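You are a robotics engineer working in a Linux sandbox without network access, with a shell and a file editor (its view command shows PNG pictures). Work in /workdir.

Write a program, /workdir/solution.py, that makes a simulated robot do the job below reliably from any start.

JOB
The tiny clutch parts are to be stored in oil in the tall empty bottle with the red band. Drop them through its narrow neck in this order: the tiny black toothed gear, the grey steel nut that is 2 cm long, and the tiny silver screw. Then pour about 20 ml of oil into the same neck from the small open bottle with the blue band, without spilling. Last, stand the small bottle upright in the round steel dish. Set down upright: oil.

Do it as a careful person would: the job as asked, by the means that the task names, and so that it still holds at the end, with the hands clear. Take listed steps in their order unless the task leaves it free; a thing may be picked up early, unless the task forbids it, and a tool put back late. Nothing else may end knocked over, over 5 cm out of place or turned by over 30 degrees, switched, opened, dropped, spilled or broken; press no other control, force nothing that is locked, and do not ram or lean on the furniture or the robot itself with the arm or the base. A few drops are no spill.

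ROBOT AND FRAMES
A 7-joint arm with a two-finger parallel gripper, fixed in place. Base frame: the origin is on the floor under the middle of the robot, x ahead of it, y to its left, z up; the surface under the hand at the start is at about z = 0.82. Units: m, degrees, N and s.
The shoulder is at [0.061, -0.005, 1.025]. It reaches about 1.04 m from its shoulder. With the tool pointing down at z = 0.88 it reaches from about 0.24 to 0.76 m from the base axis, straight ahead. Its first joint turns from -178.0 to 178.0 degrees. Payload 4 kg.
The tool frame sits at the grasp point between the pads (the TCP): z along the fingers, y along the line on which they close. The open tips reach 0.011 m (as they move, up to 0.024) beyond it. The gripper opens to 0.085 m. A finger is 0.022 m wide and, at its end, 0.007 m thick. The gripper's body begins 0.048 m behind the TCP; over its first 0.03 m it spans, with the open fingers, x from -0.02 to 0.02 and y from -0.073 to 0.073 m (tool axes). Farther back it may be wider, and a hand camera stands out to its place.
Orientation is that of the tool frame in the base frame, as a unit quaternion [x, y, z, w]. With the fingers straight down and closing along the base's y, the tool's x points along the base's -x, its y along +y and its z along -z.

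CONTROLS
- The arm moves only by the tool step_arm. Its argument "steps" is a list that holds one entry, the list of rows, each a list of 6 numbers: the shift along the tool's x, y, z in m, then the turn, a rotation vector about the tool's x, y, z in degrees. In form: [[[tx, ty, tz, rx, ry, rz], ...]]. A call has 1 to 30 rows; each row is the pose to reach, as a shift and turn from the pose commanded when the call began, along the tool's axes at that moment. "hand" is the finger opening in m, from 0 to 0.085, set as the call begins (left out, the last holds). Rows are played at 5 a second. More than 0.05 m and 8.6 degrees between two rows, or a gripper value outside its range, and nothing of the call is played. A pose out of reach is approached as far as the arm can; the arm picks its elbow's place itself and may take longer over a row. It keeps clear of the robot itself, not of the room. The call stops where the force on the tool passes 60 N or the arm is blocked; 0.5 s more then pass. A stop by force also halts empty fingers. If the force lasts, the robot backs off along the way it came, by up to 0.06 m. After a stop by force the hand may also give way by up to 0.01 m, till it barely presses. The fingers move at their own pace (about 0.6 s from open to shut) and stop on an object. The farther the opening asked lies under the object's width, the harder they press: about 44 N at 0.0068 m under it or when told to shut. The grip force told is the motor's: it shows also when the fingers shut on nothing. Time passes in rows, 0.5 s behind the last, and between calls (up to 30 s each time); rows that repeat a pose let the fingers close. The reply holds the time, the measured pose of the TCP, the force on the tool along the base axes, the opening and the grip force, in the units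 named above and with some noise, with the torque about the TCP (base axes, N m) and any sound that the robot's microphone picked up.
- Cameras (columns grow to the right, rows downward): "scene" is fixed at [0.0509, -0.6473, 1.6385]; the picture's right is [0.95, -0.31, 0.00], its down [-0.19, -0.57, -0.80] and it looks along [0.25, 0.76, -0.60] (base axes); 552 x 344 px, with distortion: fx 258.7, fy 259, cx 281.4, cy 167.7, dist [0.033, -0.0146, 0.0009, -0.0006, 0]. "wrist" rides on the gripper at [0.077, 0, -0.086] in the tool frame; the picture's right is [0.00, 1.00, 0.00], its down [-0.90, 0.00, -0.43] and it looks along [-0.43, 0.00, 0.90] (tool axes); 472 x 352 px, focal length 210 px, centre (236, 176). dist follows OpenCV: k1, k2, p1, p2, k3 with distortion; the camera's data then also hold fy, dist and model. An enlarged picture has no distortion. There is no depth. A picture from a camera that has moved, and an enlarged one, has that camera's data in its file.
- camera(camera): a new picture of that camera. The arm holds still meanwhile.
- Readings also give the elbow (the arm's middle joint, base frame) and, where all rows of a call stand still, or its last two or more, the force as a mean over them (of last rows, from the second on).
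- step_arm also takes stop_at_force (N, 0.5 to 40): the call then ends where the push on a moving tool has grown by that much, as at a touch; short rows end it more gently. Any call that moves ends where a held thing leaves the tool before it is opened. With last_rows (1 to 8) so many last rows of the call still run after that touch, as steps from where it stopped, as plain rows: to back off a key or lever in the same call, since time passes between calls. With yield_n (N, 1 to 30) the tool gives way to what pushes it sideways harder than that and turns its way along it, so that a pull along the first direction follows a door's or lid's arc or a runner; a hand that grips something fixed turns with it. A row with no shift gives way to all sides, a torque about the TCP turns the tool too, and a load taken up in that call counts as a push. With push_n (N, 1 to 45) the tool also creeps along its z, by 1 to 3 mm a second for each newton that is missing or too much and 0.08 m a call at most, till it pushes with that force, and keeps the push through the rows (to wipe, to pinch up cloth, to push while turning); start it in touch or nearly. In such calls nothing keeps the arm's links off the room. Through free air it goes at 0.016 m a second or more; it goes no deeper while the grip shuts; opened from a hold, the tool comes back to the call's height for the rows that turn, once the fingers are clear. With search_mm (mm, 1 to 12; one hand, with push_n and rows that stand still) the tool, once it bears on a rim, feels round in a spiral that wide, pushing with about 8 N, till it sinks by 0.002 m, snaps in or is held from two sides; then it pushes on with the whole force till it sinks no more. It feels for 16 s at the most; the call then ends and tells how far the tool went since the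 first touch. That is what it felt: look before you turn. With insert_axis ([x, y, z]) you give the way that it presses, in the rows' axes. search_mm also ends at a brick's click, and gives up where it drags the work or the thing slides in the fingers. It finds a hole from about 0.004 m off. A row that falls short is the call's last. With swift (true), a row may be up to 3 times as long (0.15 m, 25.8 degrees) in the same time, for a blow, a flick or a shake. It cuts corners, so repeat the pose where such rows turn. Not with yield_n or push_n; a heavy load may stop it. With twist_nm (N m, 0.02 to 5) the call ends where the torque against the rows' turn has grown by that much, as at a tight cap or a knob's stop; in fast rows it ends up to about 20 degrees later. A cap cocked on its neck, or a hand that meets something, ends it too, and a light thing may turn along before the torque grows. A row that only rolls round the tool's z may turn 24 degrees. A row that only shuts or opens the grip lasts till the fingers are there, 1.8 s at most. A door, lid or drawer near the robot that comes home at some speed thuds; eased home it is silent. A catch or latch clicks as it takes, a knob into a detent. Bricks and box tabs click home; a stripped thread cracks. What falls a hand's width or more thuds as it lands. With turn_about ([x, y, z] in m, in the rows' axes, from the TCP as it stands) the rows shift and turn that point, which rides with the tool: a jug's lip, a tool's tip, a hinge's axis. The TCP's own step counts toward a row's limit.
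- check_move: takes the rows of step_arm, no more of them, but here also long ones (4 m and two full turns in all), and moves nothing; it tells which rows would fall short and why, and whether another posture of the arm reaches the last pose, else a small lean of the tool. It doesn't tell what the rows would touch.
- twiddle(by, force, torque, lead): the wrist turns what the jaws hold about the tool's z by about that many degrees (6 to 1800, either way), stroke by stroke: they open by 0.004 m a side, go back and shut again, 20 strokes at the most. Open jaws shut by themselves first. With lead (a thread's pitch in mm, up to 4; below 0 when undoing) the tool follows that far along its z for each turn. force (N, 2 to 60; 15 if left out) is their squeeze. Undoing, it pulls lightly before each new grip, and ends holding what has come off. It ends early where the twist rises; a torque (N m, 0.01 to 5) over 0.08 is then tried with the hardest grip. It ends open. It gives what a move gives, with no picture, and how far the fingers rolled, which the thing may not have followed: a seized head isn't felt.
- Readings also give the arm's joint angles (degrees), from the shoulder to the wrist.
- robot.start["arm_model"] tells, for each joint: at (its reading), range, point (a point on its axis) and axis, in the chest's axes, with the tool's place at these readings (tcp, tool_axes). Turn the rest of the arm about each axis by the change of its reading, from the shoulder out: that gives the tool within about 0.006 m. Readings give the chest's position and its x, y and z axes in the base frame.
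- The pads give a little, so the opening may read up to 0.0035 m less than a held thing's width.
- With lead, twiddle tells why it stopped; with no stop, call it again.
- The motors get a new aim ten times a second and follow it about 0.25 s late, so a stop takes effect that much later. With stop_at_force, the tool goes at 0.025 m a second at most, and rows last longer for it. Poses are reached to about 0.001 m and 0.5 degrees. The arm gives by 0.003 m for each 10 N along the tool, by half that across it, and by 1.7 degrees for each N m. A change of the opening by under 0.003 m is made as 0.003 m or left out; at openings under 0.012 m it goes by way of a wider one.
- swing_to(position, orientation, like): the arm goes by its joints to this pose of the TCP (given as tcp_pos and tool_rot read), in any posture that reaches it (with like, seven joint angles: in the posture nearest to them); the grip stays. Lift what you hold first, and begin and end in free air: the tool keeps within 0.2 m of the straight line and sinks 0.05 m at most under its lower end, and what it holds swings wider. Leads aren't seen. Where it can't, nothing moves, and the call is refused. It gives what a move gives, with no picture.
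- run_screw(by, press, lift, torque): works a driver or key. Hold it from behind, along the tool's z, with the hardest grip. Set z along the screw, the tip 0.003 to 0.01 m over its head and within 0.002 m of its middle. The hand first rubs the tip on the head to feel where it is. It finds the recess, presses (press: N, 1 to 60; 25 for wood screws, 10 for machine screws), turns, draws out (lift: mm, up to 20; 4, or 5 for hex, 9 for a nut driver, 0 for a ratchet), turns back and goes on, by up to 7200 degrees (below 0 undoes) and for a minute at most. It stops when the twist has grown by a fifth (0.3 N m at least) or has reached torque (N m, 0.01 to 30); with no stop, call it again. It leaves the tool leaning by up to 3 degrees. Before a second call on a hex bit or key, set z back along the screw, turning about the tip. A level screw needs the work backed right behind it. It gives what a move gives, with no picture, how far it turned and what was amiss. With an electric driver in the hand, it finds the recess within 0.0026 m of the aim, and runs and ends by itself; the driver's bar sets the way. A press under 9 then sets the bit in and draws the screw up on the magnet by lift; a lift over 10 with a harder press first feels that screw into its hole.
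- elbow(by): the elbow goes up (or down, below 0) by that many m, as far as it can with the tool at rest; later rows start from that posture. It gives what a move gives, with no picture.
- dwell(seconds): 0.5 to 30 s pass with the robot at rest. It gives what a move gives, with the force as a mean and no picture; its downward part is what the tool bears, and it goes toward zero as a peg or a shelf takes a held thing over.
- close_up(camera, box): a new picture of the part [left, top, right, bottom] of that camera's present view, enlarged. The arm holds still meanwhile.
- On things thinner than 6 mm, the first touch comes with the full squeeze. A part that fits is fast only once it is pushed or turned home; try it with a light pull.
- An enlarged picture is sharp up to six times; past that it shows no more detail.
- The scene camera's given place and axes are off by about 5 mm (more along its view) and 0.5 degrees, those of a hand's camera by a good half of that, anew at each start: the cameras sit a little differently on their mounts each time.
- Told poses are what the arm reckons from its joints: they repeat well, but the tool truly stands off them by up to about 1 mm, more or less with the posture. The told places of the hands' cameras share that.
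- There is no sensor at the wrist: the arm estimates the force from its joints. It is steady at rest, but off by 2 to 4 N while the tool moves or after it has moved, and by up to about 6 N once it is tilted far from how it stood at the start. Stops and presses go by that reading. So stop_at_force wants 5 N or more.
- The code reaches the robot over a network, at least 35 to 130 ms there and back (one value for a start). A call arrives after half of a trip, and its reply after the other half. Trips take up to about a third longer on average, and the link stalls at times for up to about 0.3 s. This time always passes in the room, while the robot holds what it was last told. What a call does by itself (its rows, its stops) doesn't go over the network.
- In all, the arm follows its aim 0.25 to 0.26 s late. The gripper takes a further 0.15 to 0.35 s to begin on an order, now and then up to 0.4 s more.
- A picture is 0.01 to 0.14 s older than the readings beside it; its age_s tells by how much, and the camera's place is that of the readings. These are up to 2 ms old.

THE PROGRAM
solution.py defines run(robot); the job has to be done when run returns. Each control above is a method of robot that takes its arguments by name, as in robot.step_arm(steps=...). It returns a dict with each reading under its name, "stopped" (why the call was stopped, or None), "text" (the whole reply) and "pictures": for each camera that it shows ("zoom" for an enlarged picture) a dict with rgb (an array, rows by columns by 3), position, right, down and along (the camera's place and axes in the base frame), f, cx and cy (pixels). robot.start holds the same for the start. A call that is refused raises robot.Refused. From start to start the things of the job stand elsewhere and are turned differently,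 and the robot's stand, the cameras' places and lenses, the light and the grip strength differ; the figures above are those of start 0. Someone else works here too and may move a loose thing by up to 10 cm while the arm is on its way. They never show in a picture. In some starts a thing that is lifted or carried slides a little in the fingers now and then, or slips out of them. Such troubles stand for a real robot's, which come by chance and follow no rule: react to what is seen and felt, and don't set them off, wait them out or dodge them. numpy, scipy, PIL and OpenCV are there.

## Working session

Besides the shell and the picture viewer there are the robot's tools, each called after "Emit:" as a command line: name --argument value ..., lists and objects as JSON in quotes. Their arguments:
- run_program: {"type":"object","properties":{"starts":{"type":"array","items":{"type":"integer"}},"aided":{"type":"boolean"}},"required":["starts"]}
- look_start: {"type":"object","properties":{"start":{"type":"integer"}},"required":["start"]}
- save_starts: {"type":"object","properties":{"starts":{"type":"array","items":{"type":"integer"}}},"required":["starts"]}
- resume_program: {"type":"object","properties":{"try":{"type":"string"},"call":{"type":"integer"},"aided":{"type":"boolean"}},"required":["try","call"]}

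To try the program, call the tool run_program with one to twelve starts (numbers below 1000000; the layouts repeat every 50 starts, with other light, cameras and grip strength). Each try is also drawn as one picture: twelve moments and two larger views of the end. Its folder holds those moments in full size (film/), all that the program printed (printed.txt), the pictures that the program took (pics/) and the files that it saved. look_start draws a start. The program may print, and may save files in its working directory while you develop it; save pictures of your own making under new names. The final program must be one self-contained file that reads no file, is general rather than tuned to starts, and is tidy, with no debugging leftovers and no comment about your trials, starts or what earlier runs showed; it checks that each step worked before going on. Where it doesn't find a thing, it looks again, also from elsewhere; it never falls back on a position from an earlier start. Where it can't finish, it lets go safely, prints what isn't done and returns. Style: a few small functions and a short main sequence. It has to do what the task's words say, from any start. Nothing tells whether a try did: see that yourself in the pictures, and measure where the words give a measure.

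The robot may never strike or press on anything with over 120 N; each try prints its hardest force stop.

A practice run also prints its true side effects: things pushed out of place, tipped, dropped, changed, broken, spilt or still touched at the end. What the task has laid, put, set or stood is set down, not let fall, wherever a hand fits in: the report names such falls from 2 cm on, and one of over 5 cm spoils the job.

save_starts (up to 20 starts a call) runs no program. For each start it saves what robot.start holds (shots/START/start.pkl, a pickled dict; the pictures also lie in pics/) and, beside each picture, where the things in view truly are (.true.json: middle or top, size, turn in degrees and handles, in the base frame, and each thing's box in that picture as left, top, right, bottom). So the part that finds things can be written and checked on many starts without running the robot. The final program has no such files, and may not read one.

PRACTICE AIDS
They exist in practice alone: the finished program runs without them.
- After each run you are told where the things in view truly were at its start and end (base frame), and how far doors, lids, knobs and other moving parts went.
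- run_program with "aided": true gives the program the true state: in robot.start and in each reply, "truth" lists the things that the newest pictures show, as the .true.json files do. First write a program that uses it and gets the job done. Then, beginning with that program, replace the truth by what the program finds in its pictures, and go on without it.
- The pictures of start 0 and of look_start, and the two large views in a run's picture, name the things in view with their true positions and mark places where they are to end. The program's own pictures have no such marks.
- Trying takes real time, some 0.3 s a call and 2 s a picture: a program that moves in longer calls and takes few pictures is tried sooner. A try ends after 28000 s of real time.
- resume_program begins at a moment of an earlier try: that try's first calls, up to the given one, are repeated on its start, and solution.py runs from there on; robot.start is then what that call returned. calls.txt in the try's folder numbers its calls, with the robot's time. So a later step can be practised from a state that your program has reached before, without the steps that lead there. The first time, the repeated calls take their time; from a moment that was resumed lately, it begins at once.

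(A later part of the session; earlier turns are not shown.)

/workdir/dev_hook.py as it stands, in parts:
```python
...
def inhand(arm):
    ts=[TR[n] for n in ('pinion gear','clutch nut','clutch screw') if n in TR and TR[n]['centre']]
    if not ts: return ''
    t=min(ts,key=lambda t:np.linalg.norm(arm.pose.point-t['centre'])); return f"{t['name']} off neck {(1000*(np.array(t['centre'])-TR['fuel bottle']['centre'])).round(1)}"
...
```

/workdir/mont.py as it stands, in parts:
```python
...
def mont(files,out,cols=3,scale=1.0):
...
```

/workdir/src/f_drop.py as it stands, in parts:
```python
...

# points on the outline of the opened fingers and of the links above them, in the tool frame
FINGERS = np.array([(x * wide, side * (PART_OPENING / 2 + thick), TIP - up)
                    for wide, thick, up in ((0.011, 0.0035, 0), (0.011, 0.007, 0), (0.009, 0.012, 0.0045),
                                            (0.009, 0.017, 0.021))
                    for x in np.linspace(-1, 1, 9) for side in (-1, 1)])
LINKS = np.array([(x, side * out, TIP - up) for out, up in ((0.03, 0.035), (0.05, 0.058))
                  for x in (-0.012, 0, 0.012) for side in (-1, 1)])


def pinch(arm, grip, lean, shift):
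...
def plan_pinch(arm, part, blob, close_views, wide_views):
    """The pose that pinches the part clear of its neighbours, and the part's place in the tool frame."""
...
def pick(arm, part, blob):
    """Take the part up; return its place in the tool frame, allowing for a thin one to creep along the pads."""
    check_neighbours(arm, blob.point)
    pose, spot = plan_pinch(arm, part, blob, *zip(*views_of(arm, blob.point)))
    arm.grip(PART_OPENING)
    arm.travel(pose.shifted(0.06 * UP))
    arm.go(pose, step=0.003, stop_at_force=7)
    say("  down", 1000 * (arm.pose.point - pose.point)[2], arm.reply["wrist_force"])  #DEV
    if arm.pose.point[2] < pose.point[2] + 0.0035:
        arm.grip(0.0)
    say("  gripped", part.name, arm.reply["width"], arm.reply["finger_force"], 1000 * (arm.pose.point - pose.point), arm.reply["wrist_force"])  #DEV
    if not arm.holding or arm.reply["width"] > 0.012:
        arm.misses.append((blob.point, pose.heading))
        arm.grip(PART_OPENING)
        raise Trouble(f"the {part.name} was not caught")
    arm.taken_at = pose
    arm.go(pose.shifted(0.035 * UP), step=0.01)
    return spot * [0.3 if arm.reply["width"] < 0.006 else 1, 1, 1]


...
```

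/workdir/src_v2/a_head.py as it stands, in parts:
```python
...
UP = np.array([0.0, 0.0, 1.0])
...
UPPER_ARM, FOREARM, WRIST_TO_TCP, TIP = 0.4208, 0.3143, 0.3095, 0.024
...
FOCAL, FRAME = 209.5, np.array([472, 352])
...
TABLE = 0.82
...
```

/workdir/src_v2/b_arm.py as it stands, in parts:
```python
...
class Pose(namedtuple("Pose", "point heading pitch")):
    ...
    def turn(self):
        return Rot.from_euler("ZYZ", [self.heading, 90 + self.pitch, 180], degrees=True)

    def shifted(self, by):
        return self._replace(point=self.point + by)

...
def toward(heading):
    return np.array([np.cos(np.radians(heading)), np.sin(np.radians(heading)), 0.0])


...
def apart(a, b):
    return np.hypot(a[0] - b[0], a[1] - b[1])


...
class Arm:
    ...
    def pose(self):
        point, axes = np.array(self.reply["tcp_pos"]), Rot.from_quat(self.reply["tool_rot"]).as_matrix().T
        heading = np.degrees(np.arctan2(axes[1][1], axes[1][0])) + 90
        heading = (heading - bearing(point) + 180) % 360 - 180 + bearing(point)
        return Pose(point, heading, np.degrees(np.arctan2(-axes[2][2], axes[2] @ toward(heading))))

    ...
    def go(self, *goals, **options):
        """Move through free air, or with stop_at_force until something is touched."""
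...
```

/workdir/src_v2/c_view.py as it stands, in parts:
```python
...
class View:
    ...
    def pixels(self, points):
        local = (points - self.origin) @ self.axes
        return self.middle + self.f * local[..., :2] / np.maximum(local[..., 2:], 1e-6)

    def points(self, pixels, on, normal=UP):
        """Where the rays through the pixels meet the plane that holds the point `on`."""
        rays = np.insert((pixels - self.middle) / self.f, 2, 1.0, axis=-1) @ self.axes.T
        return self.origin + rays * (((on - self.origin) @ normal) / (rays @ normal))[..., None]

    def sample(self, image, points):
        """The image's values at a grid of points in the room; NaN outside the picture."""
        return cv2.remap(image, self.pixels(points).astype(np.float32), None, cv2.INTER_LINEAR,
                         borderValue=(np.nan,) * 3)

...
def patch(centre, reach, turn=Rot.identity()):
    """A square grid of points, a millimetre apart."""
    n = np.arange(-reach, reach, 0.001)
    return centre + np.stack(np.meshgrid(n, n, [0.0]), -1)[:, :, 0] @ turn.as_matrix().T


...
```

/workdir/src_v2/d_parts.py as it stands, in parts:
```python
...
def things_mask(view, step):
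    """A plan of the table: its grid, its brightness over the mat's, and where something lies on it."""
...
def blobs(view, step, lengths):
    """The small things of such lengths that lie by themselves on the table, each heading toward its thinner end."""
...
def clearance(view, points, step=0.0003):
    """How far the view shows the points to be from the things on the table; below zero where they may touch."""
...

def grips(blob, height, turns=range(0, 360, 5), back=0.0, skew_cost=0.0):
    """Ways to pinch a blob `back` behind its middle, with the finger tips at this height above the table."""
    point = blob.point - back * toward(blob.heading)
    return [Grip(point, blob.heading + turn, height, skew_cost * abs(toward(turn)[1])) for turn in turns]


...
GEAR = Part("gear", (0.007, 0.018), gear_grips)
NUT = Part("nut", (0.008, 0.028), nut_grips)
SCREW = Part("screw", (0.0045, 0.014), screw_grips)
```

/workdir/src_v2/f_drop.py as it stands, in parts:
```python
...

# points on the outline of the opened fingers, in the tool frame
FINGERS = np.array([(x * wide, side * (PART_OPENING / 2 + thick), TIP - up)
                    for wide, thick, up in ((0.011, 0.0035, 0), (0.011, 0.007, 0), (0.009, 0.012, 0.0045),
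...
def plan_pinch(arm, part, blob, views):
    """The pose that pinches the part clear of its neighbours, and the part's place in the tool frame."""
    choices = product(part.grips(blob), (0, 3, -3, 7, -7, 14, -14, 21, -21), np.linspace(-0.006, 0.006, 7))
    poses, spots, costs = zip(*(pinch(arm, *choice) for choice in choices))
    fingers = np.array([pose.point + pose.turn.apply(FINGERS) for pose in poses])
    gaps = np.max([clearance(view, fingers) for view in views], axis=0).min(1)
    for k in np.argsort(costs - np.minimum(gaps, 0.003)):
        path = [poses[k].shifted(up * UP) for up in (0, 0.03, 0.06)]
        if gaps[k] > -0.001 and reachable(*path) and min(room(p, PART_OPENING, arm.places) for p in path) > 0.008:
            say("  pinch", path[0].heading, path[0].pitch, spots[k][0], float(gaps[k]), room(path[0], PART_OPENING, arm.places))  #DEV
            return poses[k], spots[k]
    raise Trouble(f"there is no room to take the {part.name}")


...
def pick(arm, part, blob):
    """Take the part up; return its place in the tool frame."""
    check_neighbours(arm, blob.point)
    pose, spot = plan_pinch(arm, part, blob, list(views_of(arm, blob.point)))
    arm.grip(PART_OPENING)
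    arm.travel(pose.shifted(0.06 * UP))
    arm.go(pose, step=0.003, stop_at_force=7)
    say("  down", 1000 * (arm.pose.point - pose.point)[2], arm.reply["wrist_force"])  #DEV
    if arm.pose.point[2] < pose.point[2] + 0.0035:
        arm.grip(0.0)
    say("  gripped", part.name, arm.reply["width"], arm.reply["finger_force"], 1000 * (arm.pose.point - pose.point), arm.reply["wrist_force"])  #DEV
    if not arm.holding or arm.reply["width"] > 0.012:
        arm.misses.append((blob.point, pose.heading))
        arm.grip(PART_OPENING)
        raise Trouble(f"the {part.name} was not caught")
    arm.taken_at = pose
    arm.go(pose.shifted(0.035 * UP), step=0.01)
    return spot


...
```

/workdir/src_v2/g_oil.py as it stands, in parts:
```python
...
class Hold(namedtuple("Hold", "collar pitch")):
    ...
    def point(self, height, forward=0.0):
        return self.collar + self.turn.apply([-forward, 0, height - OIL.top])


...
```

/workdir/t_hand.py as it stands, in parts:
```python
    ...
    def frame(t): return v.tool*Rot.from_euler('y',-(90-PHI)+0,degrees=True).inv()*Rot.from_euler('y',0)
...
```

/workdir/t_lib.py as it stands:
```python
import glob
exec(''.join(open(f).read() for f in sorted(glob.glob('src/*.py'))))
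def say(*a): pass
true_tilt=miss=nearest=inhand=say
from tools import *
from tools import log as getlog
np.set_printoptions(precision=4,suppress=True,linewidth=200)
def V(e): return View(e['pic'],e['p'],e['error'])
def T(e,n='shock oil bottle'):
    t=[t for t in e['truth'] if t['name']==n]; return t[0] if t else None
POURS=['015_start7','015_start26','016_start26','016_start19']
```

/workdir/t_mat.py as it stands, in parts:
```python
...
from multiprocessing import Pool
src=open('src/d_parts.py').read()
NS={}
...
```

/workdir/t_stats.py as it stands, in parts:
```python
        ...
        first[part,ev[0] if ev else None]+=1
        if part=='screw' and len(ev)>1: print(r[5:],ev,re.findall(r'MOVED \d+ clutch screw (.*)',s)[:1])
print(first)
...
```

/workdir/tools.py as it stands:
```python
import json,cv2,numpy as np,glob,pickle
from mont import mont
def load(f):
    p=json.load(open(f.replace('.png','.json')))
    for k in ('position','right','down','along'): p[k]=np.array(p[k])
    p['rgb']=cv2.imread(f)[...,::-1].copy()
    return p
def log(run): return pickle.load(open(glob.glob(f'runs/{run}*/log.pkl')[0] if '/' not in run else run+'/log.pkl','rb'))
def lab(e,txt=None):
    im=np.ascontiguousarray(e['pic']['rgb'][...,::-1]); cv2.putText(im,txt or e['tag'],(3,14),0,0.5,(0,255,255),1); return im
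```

```bash
cd /workdir && cat > t_floor.py <<'E'
from t_lib import *
import sys
def floor_img(e,step=0.0003,R=0.04):
    v=V(e); n=np.arange(-R,R,step); g=e['place']+0.006*UP+np.stack(np.meshgrid(n,n,[0.0]),-1)[:,:,0]
    return np.nan_to_num(v.sample(v.rgb,g)).astype(np.uint8)[...,::-1].copy()
if __name__=='__main__':
    ims=[]
    for r in sys.argv[1].split(','):
        L=[e for e in getlog('runs/'+r) if e['tag']=='floor']
        for h in (0.285,0.25,0.22):
            ims+=[floor_img(e) for e in L if e['h']==h]
    mont(ims,'m.png',6 if len(sys.argv)<3 else int(sys.argv[2]),1.0)
E
python t_floor.py 043_start82 4
```

```text
(no output)
```

View /workdir/m.png

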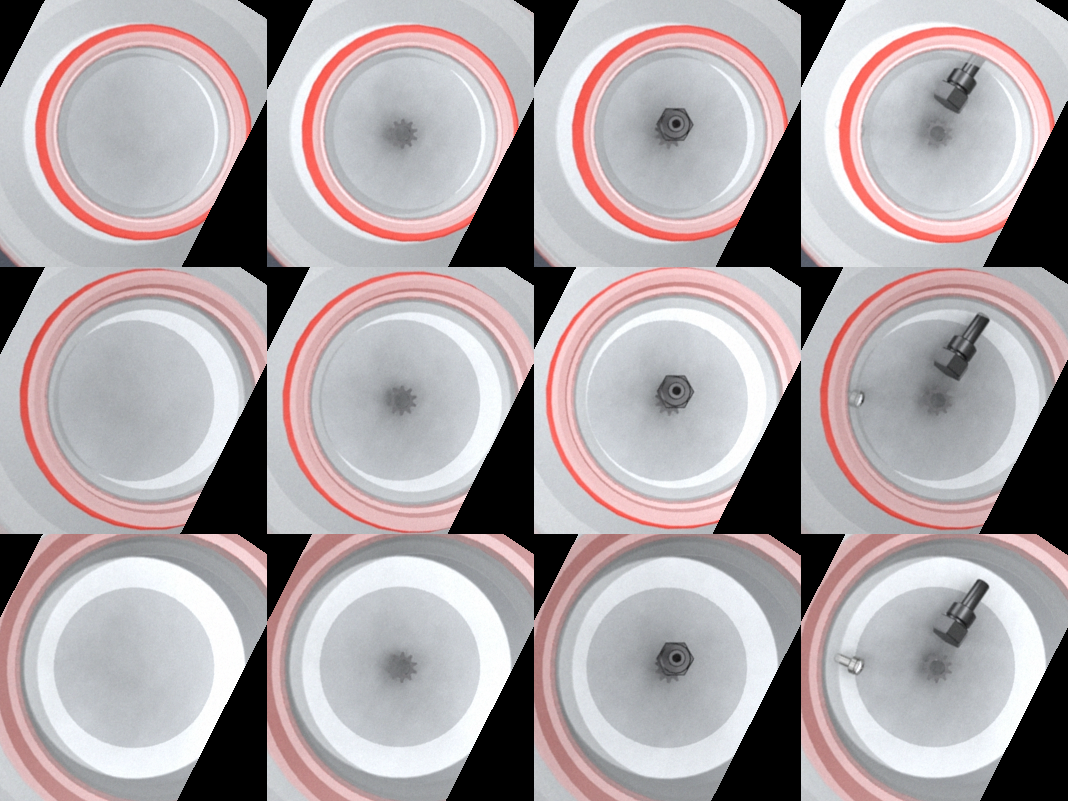

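```bash
cd /workdir && sed -n '/STEP nut/,/STEP screw/p' runs/043_start84/log.txt | grep -v "sight\|blob" | cut -c1-170; python - <<'E'
from t_lib import *
L=getlog('runs/043_start84')
S=[e for e in L if 'views_of' in e['tag'] and 140<e['n']<162]
mont([lab(e,str(e['n'])) for e in S[1::2]],'m.png',3,0.9)
for t in S[1]['truth']:
    if 'wheel' in t['name'] or 'nut' in t['name'] or 'coupler' in t['name']: print(t['name'],t['centre'],t.get('size'),t.get('turn'))
E
```

```text
STEP nut
  without links 23.46 90 0 0.006473 False 0.5194
  pinch 23.46 90 0 0.006473 False 0.08268
  STOP 161 play<pick<store_part<attempt stopped in row 20: the force on the tool changed by as much as was ask [0.6131, 0.2293, 0.8601]
  down 10.6 [-0.8, 0.4, 1.2]
  gripped nut 0.0149 0 [ 0.5714 -0.4246 10.6   ] [-0.8, 0.4, 1.2]
  trouble the nut was not caught
  without links -38.63 90 0 0.006113 True 0.4863
  pinch 86.37 90 0 0.006118 False 0.08978
  STOP 181 play<pick<store_part<attempt stopped in row 19: the force on the tool changed by as much as was ask [0.613, 0.2294, 0.8603]
  down 10.8 [0.5, -0.3, 1.1]
  gripped nut 0.0149 0 [ 0.4233 -0.2451 10.8   ] [0.5, -0.3, 1.1]
  trouble the nut was not caught
  without links -32.91 90 0 0.006173 True 0.537
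  pinch -22.91 90 0 0.005873 False 0.0905
  STOP 201 play<pick<store_part<attempt stopped in row 10: the force on the tool changed by as much as was ask [0.6131, 0.228, 0.8866]
  down 37.1 [-3.0, -1.4, 1.0]
  gripped nut 0.0149 0 [ 0.374 -1.482 37.1  ] [-3.0, -1.4, 1.0]
  trouble the nut was not caught
  without links -57.8 90 0 0.006119 True 0.5282
  pinch 57.2 90 0 0.005932 False 0.0825
  down 0.5 [0.1, -0.8, 1.5]
  gripped nut 0.008 25.8 [-0.3482  1.0085  0.6   ] [0.1, -0.8, 1.6]
  drop 0.008 clutch nut off neck [ 0.  0. 92.]
  heard 230 thud
RESULT None
STEP screw
clutch nut [0.613, 0.23, 0.83] [0.011, 0.011, 0.02] None
wheel nut [0.608, 0.268, 0.85] [0.009, 0.007, 0.006] None
front foam wheel [0.616, 0.273, 0.85] [0.061, 0.061, 0.026] None
exhaust coupler [0.655, 0.215, 0.833] [0.018, 0.018, 0.027] None
exhaust coupler [0.668, 0.2, 0.833] [0.018, 0.018, 0.027] None
exhaust coupler [0.681, 0.183, 0.833] [0.018, 0.018, 0.027] None
```

View /workdir/m.png

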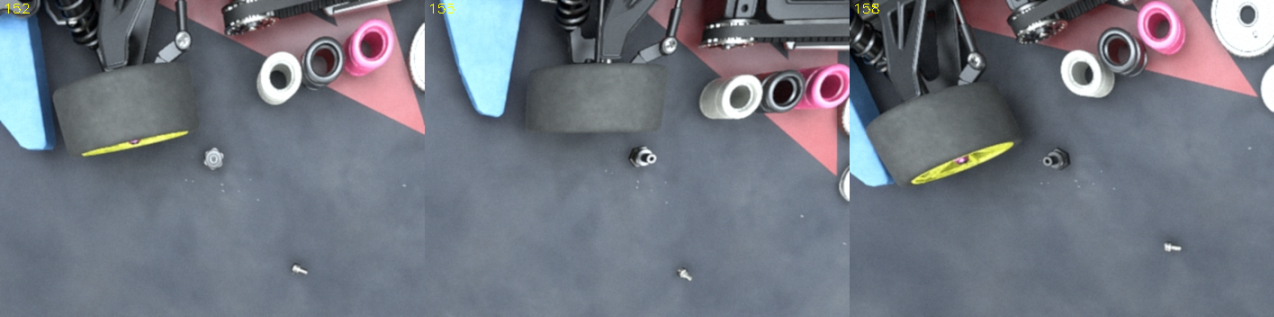

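```bash
cd /workdir && cat > t_mask.py <<'E'
from t_lib import *
import sys
ims=[]
for r,a,b in (('043_start84',140,162),('043_start28',60,130),('043_start86',90,130)):
    L=getlog('runs/'+r)
    S=[e for e in L if 'views_of' in e['tag'] and a<e['n']<b][-6:]
    for e in S[1:4:2]:
        v=V(e); grid,grey,mask=things_mask(v,0.0006)
        rgb=np.nan_to_num(v.sample(v.rgb,grid))
        t=cv2.GaussianBlur(np.log((v.rgb[...,2]+10)/(v.rgb[...,1]+10)),(0,0),2); t=t-np.median(t)
        tt=np.nan_to_num(v.sample(t,grid))
        o=rgb.copy(); o[mask>0,1]=o[mask>0,1]*0.5+120
        ims+=[cv2.resize(o.astype(np.uint8)[...,::-1],(330,330)),cv2.resize(np.repeat((128+600*tt).clip(0,255).astype(np.uint8)[...,None],3,-1),(330,330))]
mont(ims,'m.png',4,1)
E
python t_mask.py
```

```text
(no output)
```

View /workdir/m.png

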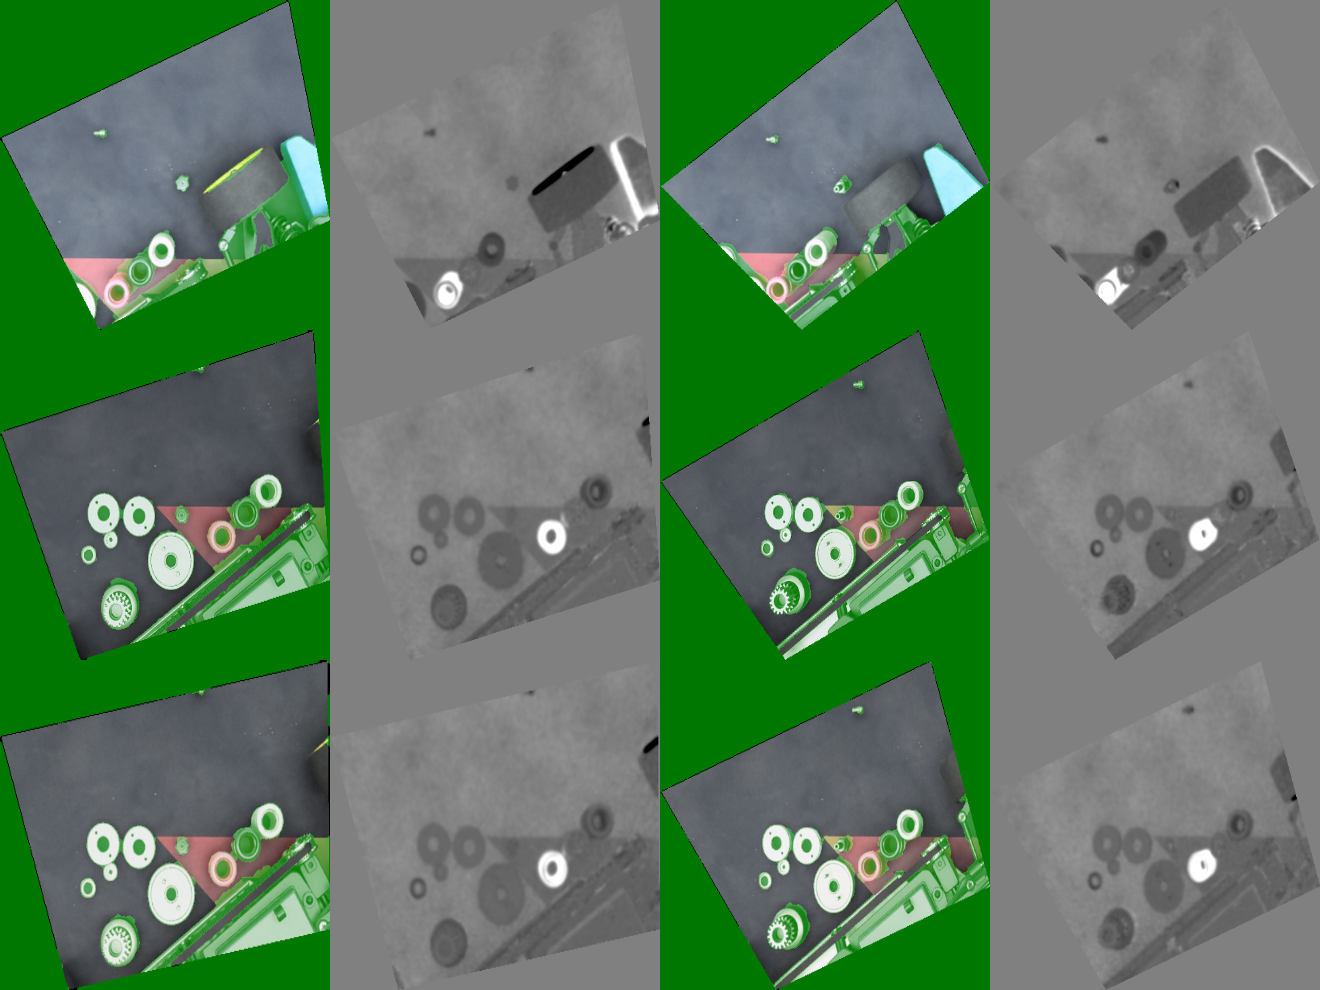

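```bash
cd /workdir && cp src_v2/f_drop.py src/f_drop.py && python - <<'E'
def sub(f,a,b,n=1):
    s=open(f).read(); assert s.count(a)==n,(f,a,s.count(a)); open(f,'w').write(s.replace(a,b))
F='src/f_drop.py'
sub(F,'''# points on the outline of the opened fingers, in the tool frame
''','''# points on the outline of the opened fingers and of the links above them, in the tool frame
''')
sub(F,'''                    for x in np.linspace(-1, 1, 9) for side in (-1, 1)])
''','''                    for x in np.linspace(-1, 1, 9) for side in (-1, 1)])
LINKS = np.array([(x * wide, side * out, TIP - up)
                  for wide, out, up in ((0.011, 0.025, 0.02), (0.014, 0.038, 0.048), (0.02, 0.015, 0.048))
                  for x in (-1, 0, 1) for side in (-1, 1)])
''')
sub(F,'''    fingers = np.array([pose.point + pose.turn.apply(FINGERS) for pose in poses])
    gaps = np.max([clearance(view, fingers) for view in views], axis=0).min(1)
    for k in''','''    fingers, links = (np.array([p.point + p.turn.apply(outline) for p in poses]) for outline in (FINGERS, LINKS))
    gaps = np.max([clearance(view, fingers) for view in views], axis=0).min(1)
    if np.median(gaps) > 0.003:
        costs += 0.02 * np.min([cover(view, links) for view in views], axis=0).max(1)
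    say("  median gap", float(np.median(gaps)))  #DEV
    for k in''')
sub(F,'''    """Take the part up; return its place in the tool frame."""''','''    """Take the part up; return its place in the tool frame, allowing for a thin one to creep along the pads."""''')
sub(F,'''    arm.go(pose.shifted(0.035 * UP), step=0.01)
    return spot
''','''    arm.go(pose.shifted(0.035 * UP), step=0.01)
    return spot * [0.3 if arm.reply["width"] < 0.006 else 1, 1, 1]
''')
sub('src/d_parts.py','''def grips(blob, height''','''def cover(view, points):
    """How much of the picture about each point is not of the mat's tint, from 0 to 1: it shows dull, tall things."""
    tint = cv2.GaussianBlur(np.log((view.rgb[..., 2] + 10) / (view.rgb[..., 1] + 10)), (0, 0), 2)
    other = (np.abs(tint - np.median(tint)) > 0.05).astype(np.float32)
    return np.nan_to_num(view.sample(cv2.GaussianBlur(other, (0, 0), 10), points), nan=1)


def grips(blob, height''')
E
cat > t_links.py <<'E'
from t_lib import *
import sys,t_lib
from multiprocessing import Pool
class A: pass
def wheelgap(pose,W):
    ax=toward(33); P=np.vstack([FINGERS,LINKS]); best=1
    for up in (0,0.01,0.02,0.04):
        d=pose.point+up*UP+pose.turn.apply(P)-W; a=d@ax; r=np.linalg.norm(d-a[:,None]*ax,axis=1)
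        q=np.c_[np.abs(a)-0.013,r-0.0305]; best=min(best,(np.linalg.norm(np.maximum(q,0),axis=1)+np.minimum(q.max(1),0)).min())
    return round(1000*best,1)
def job(r):
    L=getlog(r); out=[]; W=None; i=0
    for e in L:
        for t in e['truth']:
            if t['name']=='front foam wheel' and t['centre'][0]<0.7: W=np.array(t['centre'])
    while i<len(L):
        if 'views_of' in L[i]['tag']:
            j=i
            while j<len(L) and 'views_of' in L[j]['tag']: j+=1
            vs=[V(e) for e in L[i:j] if e['pic']['f']>900]
            b=[e for e in L[:i] if e['tag'].startswith('find_part')][-1]; v=V(b); aim=vs[0].points(FRAME/2,TABLE*UP)
            for part in (GEAR,NUT,SCREW):
                B=[x for x in blobs(v,0.0002,part.lengths) if part.grips(x) and apart(x.point,aim)<0.006]
                if B:
                    arm=A(); arm.misses=[]; arm.places={}; res=[]
                    for c in (lambda v,p:np.zeros(p.shape[:2]),COVER):
                        t_lib.cover=c
                        try: p,s=plan_pinch(arm,part,B[0],vs); res.append((round(p.heading),p.pitch,round(1000*s[0]),W is not None and wheelgap(p,W)))
                        except Trouble: res.append(None)
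                    out.append((r[5:],L[i]['n'],part.name,B[0].point[:2].round(3),res)); break
            i=j
        else: i+=1
    return out
COVER=cover
if __name__=='__main__':
    with Pool(2) as p: R=sum(p.map(job,sorted(sum((glob.glob(f'runs/{a}*') for a in sys.argv[1:]),[]))),[])
    same=0
    for x in R:
        if x[4][0]==x[4][1] and (not x[4][0] or x[4][0][3] is False or x[4][0][3]>8): same+=1
        else: print(*x)
    print('same',same,'of',len(R))
E
time python t_links.py 043 042_start86 024_start28 029
```

```text
024_start28 90 nut [0.614 0.225] [(22, 90, 0, np.float64(-5.9)), (67, 90, 0, np.float64(7.0))]
024_start28 107 nut [0.614 0.225] [(21, 90, 0, np.float64(-6.5)), (66, 90, 0, np.float64(6.5))]
024_start28 254 nut [0.615 0.225] [(22, 90, 0, np.float64(-6.1)), (67, 90, 2, np.float64(8.4))]
024_start28 271 nut [0.614 0.225] [(24, 90, 0, np.float64(-4.7)), (79, 90, 0, np.float64(8.1))]
024_start28 419 nut [0.614 0.225] [(24, 90, 0, np.float64(-4.5)), (69, 90, 2, np.float64(9.5))]
024_start28 436 nut [0.614 0.225] [(23, 90, 0, np.float64(-5.4)), (63, 90, 0, np.float64(5.2))]
024_start28 581 nut [0.614 0.225] [(24, 90, 0, np.float64(-4.1)), (64, 90, 0, np.float64(6.2))]
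024_start28 598 nut [0.614 0.225] [(24, 90, 0, np.float64(-4.5)), (59, 90, 0, np.float64(3.9))]
029_start108 87 nut [0.569 0.198] [(39, 90, 0, np.float64(-1.5)), (39, 90, 6, np.float64(4.5))]
029_start109 104 nut [0.609 0.115] [(14, 90, 0, np.float64(-1.3)), (29, 90, 0, np.float64(7.7))]
029_start109 127 nut [0.499 0.126] [(53, 90, 0, np.float64(84.2)), (93, 90, 0, np.float64(70.6))]
042_start86 169 screw [0.626 0.171] [(-32, 90, 0, np.float64(3.1)), (-32, 90, 0, np.float64(3.1))]
042_start86 184 screw [0.626 0.17 ] [(-34, 90, 0, np.float64(3.8)), (-34, 90, 0, np.float64(3.8))]
042_start86 200 screw [0.63  0.178] [(35, 90, 6, np.float64(-6.3)), (35, 90, 6, np.float64(-6.3))]
042_start86 215 screw [0.63  0.178] [(21, 90, 2, np.float64(-6.2)), (21, 90, 2, np.float64(-6.2))]
042_start86 230 screw [0.63  0.178] [(35, 90, 6, np.float64(-6.8)), (35, 90, 6, np.float64(-6.8))]
043_start82 171 screw [0.58  0.167] [(97, 90, 0, np.float64(57.1)), (-68, 90, 2, np.float64(48.0))]
043_start83 182 screw [0.579 0.166] [(90, 90, 0, np.float64(61.7)), (75, 90, -2, np.float64(62.3))]
043_start84 151 nut [0.613 0.23 ] [(23, 90, 0, np.float64(-5.8)), (73, 90, 0, np.float64(4.9))]
043_start84 171 nut [0.613 0.23 ] [(21, 90, 0, np.float64(-7.0)), (71, 90, 0, np.float64(5.5))]
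043_start84 191 nut [0.613 0.229] [(22, 90, 0, np.float64(-6.7)), (72, 90, 0, np.float64(5.6))]
043_start84 211 nut [0.613 0.23 ] [(22, 90, 0, np.float64(-6.6)), (72, 90, 0, np.float64(5.4))]
043_start84 261 screw [0.58  0.167] [(91, 90, 0, np.float64(60.4)), (91, 90, -2, np.float64(58.4))]
043_start88 165 screw [0.579 0.117] [(90, 90, 0, np.float64(61.3)), (90, 90, 6, np.float64(66.7))]
same 117 of 141
real	1m5.475s
user	2m1.424s
sys	0m6.048s
```

```bash
cd /workdir && sed -i 's/say("  median gap", float(np.median(gaps)))  #DEV/say("  open share", float(np.mean(gaps > 0.003)), float(gaps.max()))  #DEV/; s/if np.median(gaps) > 0.003:/if np.mean(gaps > 0.003) > 0.1:/' src/f_drop.py && cat > t_links2.py <<'E'
from t_links import *
import t_links
S=[]
def say(*a):
    if a[0]=='  open share': S.append(a[1:])
t_lib.say=say
def job2(r):
    S.clear(); o=job(r); return [(x,s) for x,s in zip(o,S[::2])]
if __name__=='__main__':
    with Pool(2) as p: R=sum(p.map(job2,sorted(sum((glob.glob(f'runs/{a}*') for a in sys.argv[1:]),[]))),[])
    for n in ('gear','nut'): print(n,sorted((round(s[0],2),round(1000*s[1],1)) for x,s in R if x[2]==n and s[0]<0.3)[-8:])
    for x,s in R:
        if x[0]=='042_start86': print(x,s)
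E
python t_links2.py 043 042 031; python - <<'E'
from t_lib import *
ims=[]
for r,n in (('043_start82',171),('043_start83',182),('043_start88',165)):
    for e in [e for e in getlog('runs/'+r) if 'views_of' in e['tag'] and e['n']>=n and e['pic']['f']>900][:3]:
        v=V(e); tint = cv2.GaussianBlur(np.log((v.rgb[..., 2] + 10) / (v.rgb[..., 1] + 10)), (0, 0), 2)
        o=v.rgb.copy(); o[np.abs(tint-np.median(tint))>0.05,1]+=80; ims.append(o.clip(0,255).astype(np.uint8)[...,::-1].copy())
mont(ims,'m.png',3,0.6)
E
```

```text
gear [(0.0, 2.1), (0.0, 2.1), (0.0, 2.2), (0.0, 2.2), (0.0, 2.2), (0.0, 2.2), (0.0, 2.3), (0.0, 2.3)]
nut [(0.0, 3.4), (0.0, 3.4), (0.0, 3.4), (0.0, 3.4), (0.0, 3.6), (0.0, 3.7), (0.0, 3.9), (0.01, 4.9)]
('042_start86', 50, 'gear', array([0.654, 0.09 ]), [(-10, 90, 6, np.float64(72.6)), (-10, 90, 6, np.float64(72.6))]) (0.0, 0.002277210121974349)
('042_start86', 71, 'gear', array([0.553, 0.096]), [(12, 90, 0, np.float64(86.9)), (12, 90, 0, np.float64(86.9))]) (1.0, 0.007200000341981649)
('042_start86', 115, 'nut', array([0.668, 0.105]), [(8, 90, 4, np.float64(66.5)), (8, 90, 4, np.float64(66.5))]) (0.0008818342151675485, 0.0033000002149492502)
('042_start86', 153, 'screw', array([0.58 , 0.118]), [(90, 90, 0, np.float64(65.3)), (90, 90, 0, np.float64(65.3))]) (1.0, 0.008748838678002357)
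('042_start86', 169, 'screw', array([0.626, 0.171]), [(-32, 90, 0, np.float64(3.1)), (-32, 97, 0, np.float64(8.8))]) (0.4351851851851852, 0.008819998241961002)
('042_start86', 184, 'screw', array([0.626, 0.17 ]), [(-34, 90, 0, np.float64(3.8)), (-34, 97, 0, np.float64(9.4))]) (0.4417989417989418, 0.008990698494017124)
('042_start86', 200, 'screw', array([0.63 , 0.178]), [(35, 90, 6, np.float64(-6.3)), (-70, 90, 0, np.float64(10.0))]) (0.4087301587301587, 0.007500000298023224)
('042_start86', 215, 'screw', array([0.63 , 0.178]), [(21, 90, 2, np.float64(-6.2)), (-69, 90, 4, np.float64(6.6))]) (0.4087301587301587, 0.007918139919638634)
('042_start86', 230, 'screw', array([0.63 , 0.178]), [(35, 90, 6, np.float64(-6.8)), (35, 76, 6, np.float64(0.8))]) (0.40343915343915343, 0.007800000254064798)
```

View /workdir/m.png

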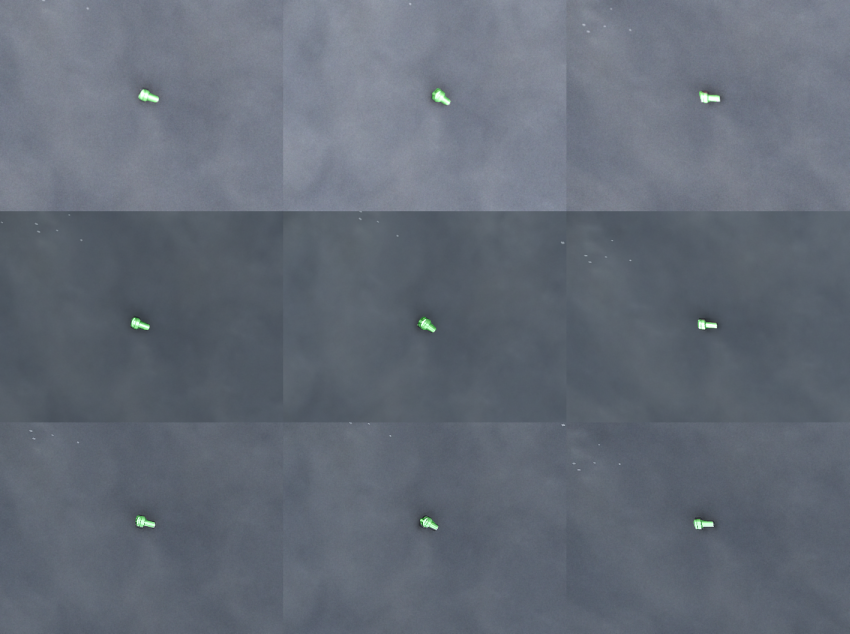

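```bash
cd /workdir && python - <<'E'
def sub(f,a,b,n=1):
    s=open(f).read(); assert s.count(a)==n,(f,a,s.count(a)); open(f,'w').write(s.replace(a,b))
sub('src/d_parts.py','''    other = (np.abs(tint - np.median(tint)) > 0.05).astype(np.float32)
    return np.nan_to_num(view.sample(cv2.GaussianBlur(other, (0, 0), 10), points), nan=1)
''','''    other = cv2.GaussianBlur((np.abs(tint - np.median(tint)) > 0.05).astype(np.float32), (0, 0), 10)
    return cv2.remap(other, view.pixels(points).astype(np.float32), None, cv2.INTER_LINEAR, None, cv2.BORDER_REPLICATE)
''')
E
python t_links.py 043 042 024_start28 029 031 032 | sed 's/np.float64//g'
```

```text
024_start28 90 nut [0.614 0.225] [(22, 90, 0, (-5.9)), (82, 90, 0, (7.6))]
024_start28 107 nut [0.614 0.225] [(21, 90, 0, (-6.5)), (66, 90, 0, (6.5))]
024_start28 254 nut [0.615 0.225] [(22, 90, 0, (-6.1)), (82, 90, 0, (7.6))]
024_start28 271 nut [0.614 0.225] [(24, 90, 0, (-4.7)), (64, 90, 0, (5.7))]
024_start28 419 nut [0.614 0.225] [(24, 90, 0, (-4.5)), (84, 90, 0, (7.0))]
024_start28 436 nut [0.614 0.225] [(23, 90, 0, (-5.4)), (63, 90, 0, (5.2))]
024_start28 581 nut [0.614 0.225] [(24, 90, 0, (-4.1)), (64, 90, 0, (6.2))]
024_start28 598 nut [0.614 0.225] [(24, 90, 0, (-4.5)), (64, 90, 0, (5.9))]
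029_start108 87 nut [0.569 0.198] [(39, 90, 0, (-1.5)), (39, 90, 6, (4.5))]
029_start109 104 nut [0.609 0.115] [(14, 90, 0, (-1.3)), (29, 90, 0, (7.7))]
029_start109 127 nut [0.499 0.126] [(53, 90, 0, (84.2)), (88, 90, 0, (71.3))]
032_start2 217 screw [ 0.706 -0.045] [(8, 90, 6, (258.1)), (-52, 90, 6, (267.4))]
032_start2 233 screw [ 0.706 -0.045] [(6, 90, 4, (257.9)), (-9, 90, 6, (255.3))]
032_start2 249 screw [ 0.705 -0.045] [(8, 90, 6, (257.9)), (-52, 90, 4, (269.0))]
042_start86 169 screw [0.626 0.171] [(-32, 90, 0, (3.1)), (-32, 97, -2, (10.7))]
042_start86 184 screw [0.626 0.17 ] [(-34, 90, 0, (3.8)), (-34, 93, -4, (9.7))]
042_start86 200 screw [0.63  0.178] [(35, 90, 6, (-6.3)), (-70, 90, 0, (10.0))]
042_start86 215 screw [0.63  0.178] [(21, 90, 2, (-6.2)), (-69, 90, 4, (6.6))]
042_start86 230 screw [0.63  0.178] [(35, 90, 6, (-6.8)), (-55, 90, -2, (8.2))]
043_start84 151 nut [0.613 0.23 ] [(23, 90, 0, (-5.8)), (73, 90, 0, (4.9))]
043_start84 171 nut [0.613 0.23 ] [(21, 90, 0, (-7.0)), (76, 90, 0, (4.2))]
043_start84 191 nut [0.613 0.229] [(22, 90, 0, (-6.7)), (77, 90, 0, (4.2))]
043_start84 211 nut [0.613 0.23 ] [(22, 90, 0, (-6.6)), (77, 90, 0, (4.0))]
same 209 of 232
```

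```bash
cd /workdir && cat > t_floor2.py <<'E'
from t_lib import *
import sys
def floor(e):
    v=V(e); g=patch(e['place']+0.006*UP,0.03)
    s=np.log(v.sample(cv2.GaussianBlur(v.rgb.mean(-1),(0,0),1.5),g)+10)
    s[np.hypot(*(g-e['place'])[...,:2].transpose(2,0,1))>0.029]=np.nan
    return np.nan_to_num(s-np.nanmedian(s))
def excess(a,b): return np.maximum(a-cv2.dilate(b,np.ones((3,3))),cv2.erode(b,np.ones((3,3)))-a)
if __name__=='__main__':
    ims=[]
    for r in sorted(glob.glob('runs/'+sys.argv[1]+'*')):
        F=[floor(e) for e in getlog(r) if e['tag']=='floor' and e['h']==0.22]
        X=[excess(a,b) for a,b in zip(F[1:],F)]
        print(r[5:],[[int((x>t).sum()) for t in (0.03,0.05,0.08,0.12)] for x in X],[round(float(np.sort(x.ravel())[-6]),3) for x in X])
        ims+=[cv2.resize(np.repeat((x*1500).clip(0,255).astype(np.uint8)[...,None],3,-1),(120,120),interpolation=0) for x in X]
    mont(ims,'m.png',9,1)
E
python t_floor2.py 043
```

```text
043_start28 [[332, 232, 166, 117], [584, 478, 363, 310], [127, 96, 71, 62]] [0.453, 1.204, 0.476]
043_start80 [[388, 258, 171, 126], [490, 411, 335, 268], [111, 88, 71, 57]] [0.461, 1.304, 0.488]
043_start81 [[399, 282, 173, 117], [764, 483, 365, 287], [156, 104, 78, 56]] [0.417, 1.368, 0.395]
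043_start82 [[297, 186, 143, 106], [123, 96, 80, 70], [658, 373, 312, 255]] [0.452, 0.58, 1.203]
043_start83 [[428, 287, 182, 115], [112, 85, 73, 61], [76, 45, 30, 21]] [0.407, 0.611, 0.285]
043_start84 [[324, 208, 152, 109], [346, 264, 200, 158], [43, 33, 19, 9]] [0.55, 0.98, 0.168]
043_start86 [[377, 260, 168, 112], [88, 82, 68, 58], [199, 141, 95, 51]] [0.452, 0.465, 0.398]
043_start87 [[404, 283, 204, 145], [602, 475, 342, 281], [158, 111, 80, 61]] [0.494, 1.167, 0.513]
043_start88 [[376, 241, 157, 106], [747, 576, 451, 358], [178, 128, 83, 51]] [0.441, 1.932, 0.239]
043_start89 [[336, 230, 158, 114], [355, 252, 179, 126], [161, 122, 80, 49]] [0.473, 1.35, 0.257]
```

View /workdir/m.png

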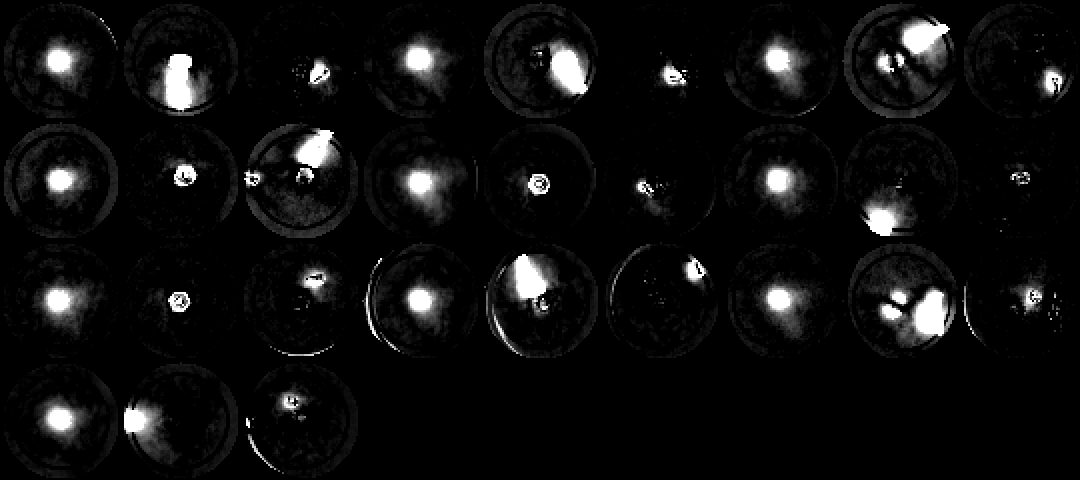

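```bash
cd /workdir && cat > t_floor3.py <<'E'
from t_lib import *
def floor(e,R):
    v=V(e); g=patch(e['place']+0.006*UP,0.03)
    s=np.log(v.sample(cv2.GaussianBlur(v.rgb.mean(-1),(0,0),1.5),g)+10)
    s[np.hypot(*(g-e['place'])[...,:2].transpose(2,0,1))>R]=np.nan
    return np.nan_to_num(s-np.nanmedian(s)),g
def excess(a,b): return np.maximum(a-cv2.dilate(b,np.ones((3,3))),cv2.erode(b,np.ones((3,3)))-a)
Ls=[[e for e in getlog(r) if e['tag']=='floor' and e['h']==0.22] for r in sorted(glob.glob('runs/043*'))]
for R in (0.024,0.025,0.026,0.027):
    pos,neg=[],[]
    for L in Ls:
        F=[floor(e,R) for e in L]
        for k in (1,2,3):
            x=excess(F[k][0],F[k-1][0]); pos.append(int((x>0.08).sum())); g=F[k][1]
            far=np.ones(x.shape,bool)
            for e in L[k-1:k+1]:
                for n,r in (('pinion gear',0.018),('clutch nut',0.022),('clutch screw',0.012)):
                    t=T(e,n)
                    if t: far&=np.hypot(*(g-t['centre'])[...,:2].transpose(2,0,1))>r
            neg.append(int((x[far]>0.08).sum()))
    print(R,sorted(pos)[:8],sorted(neg)[-8:])
E
python t_floor3.py
```

```text
0.024 [20, 28, 48, 50, 59, 66, 71, 72] [2, 2, 2, 3, 4, 6, 7, 8]
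0.025 [19, 28, 47, 55, 58, 67, 70, 71] [1, 1, 1, 1, 1, 2, 3, 16]
0.026 [19, 28, 45, 60, 66, 67, 70, 71] [0, 0, 0, 0, 0, 0, 0, 22]
0.027 [19, 28, 45, 60, 66, 69, 71, 72] [0, 0, 0, 0, 0, 0, 9, 27]
```

```bash
cd /workdir && cat >> t_floor3.py <<'E'
print()
for R in (0.025,0.026):
  for K in (4,6):
    pos,neg=[],[]
    for i,L in enumerate(Ls):
        F=[floor(e,R) for e in L]
        for k in (1,2,3):
            x=excess(F[k][0],F[k-1][0]); g=F[k][1]
            far=np.ones(x.shape,bool)
            for e in L[k-1:k+1]:
                for n,r in (('pinion gear',0.018),('clutch nut',0.022),('clutch screw',0.012)):
                    t=T(e,n)
                    if t: far&=np.hypot(*(g-t['centre'])[...,:2].transpose(2,0,1))>r
            s=lambda x:round(float(cv2.blur(x.clip(0,0.15),(K,K)).max()),3)
            pos.append(s(x)); neg.append((s(x*far),i,k))
    print(R,K,sorted(pos)[:6],sorted(neg)[-4:])
E
python t_floor3.py | tail -4; python - <<'E'
from t_floor import *
ims=[]
for r in ('043_start89','043_start87','043_start84'):
    ims+=[floor_img(e) for e in getlog('runs/'+r) if e['tag']=='floor' and e['h']==0.22]
mont(ims,'m.png',4,0.8)
E
```

```text
0.025 4 [0.076, 0.12, 0.124, 0.132, 0.135, 0.138] [(0.031, 8, 2), (0.032, 3, 3), (0.042, 2, 2), (0.061, 7, 2)]
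0.025 6 [0.062, 0.094, 0.112, 0.115, 0.126, 0.126] [(0.024, 8, 2), (0.027, 3, 3), (0.036, 2, 2), (0.046, 7, 2)]
0.026 4 [0.076, 0.12, 0.125, 0.132, 0.136, 0.139] [(0.025, 8, 2), (0.026, 7, 1), (0.039, 2, 2), (0.089, 7, 2)]
0.026 6 [0.061, 0.094, 0.112, 0.114, 0.127, 0.127] [(0.019, 8, 2), (0.02, 3, 3), (0.033, 2, 2), (0.062, 7, 2)]
```

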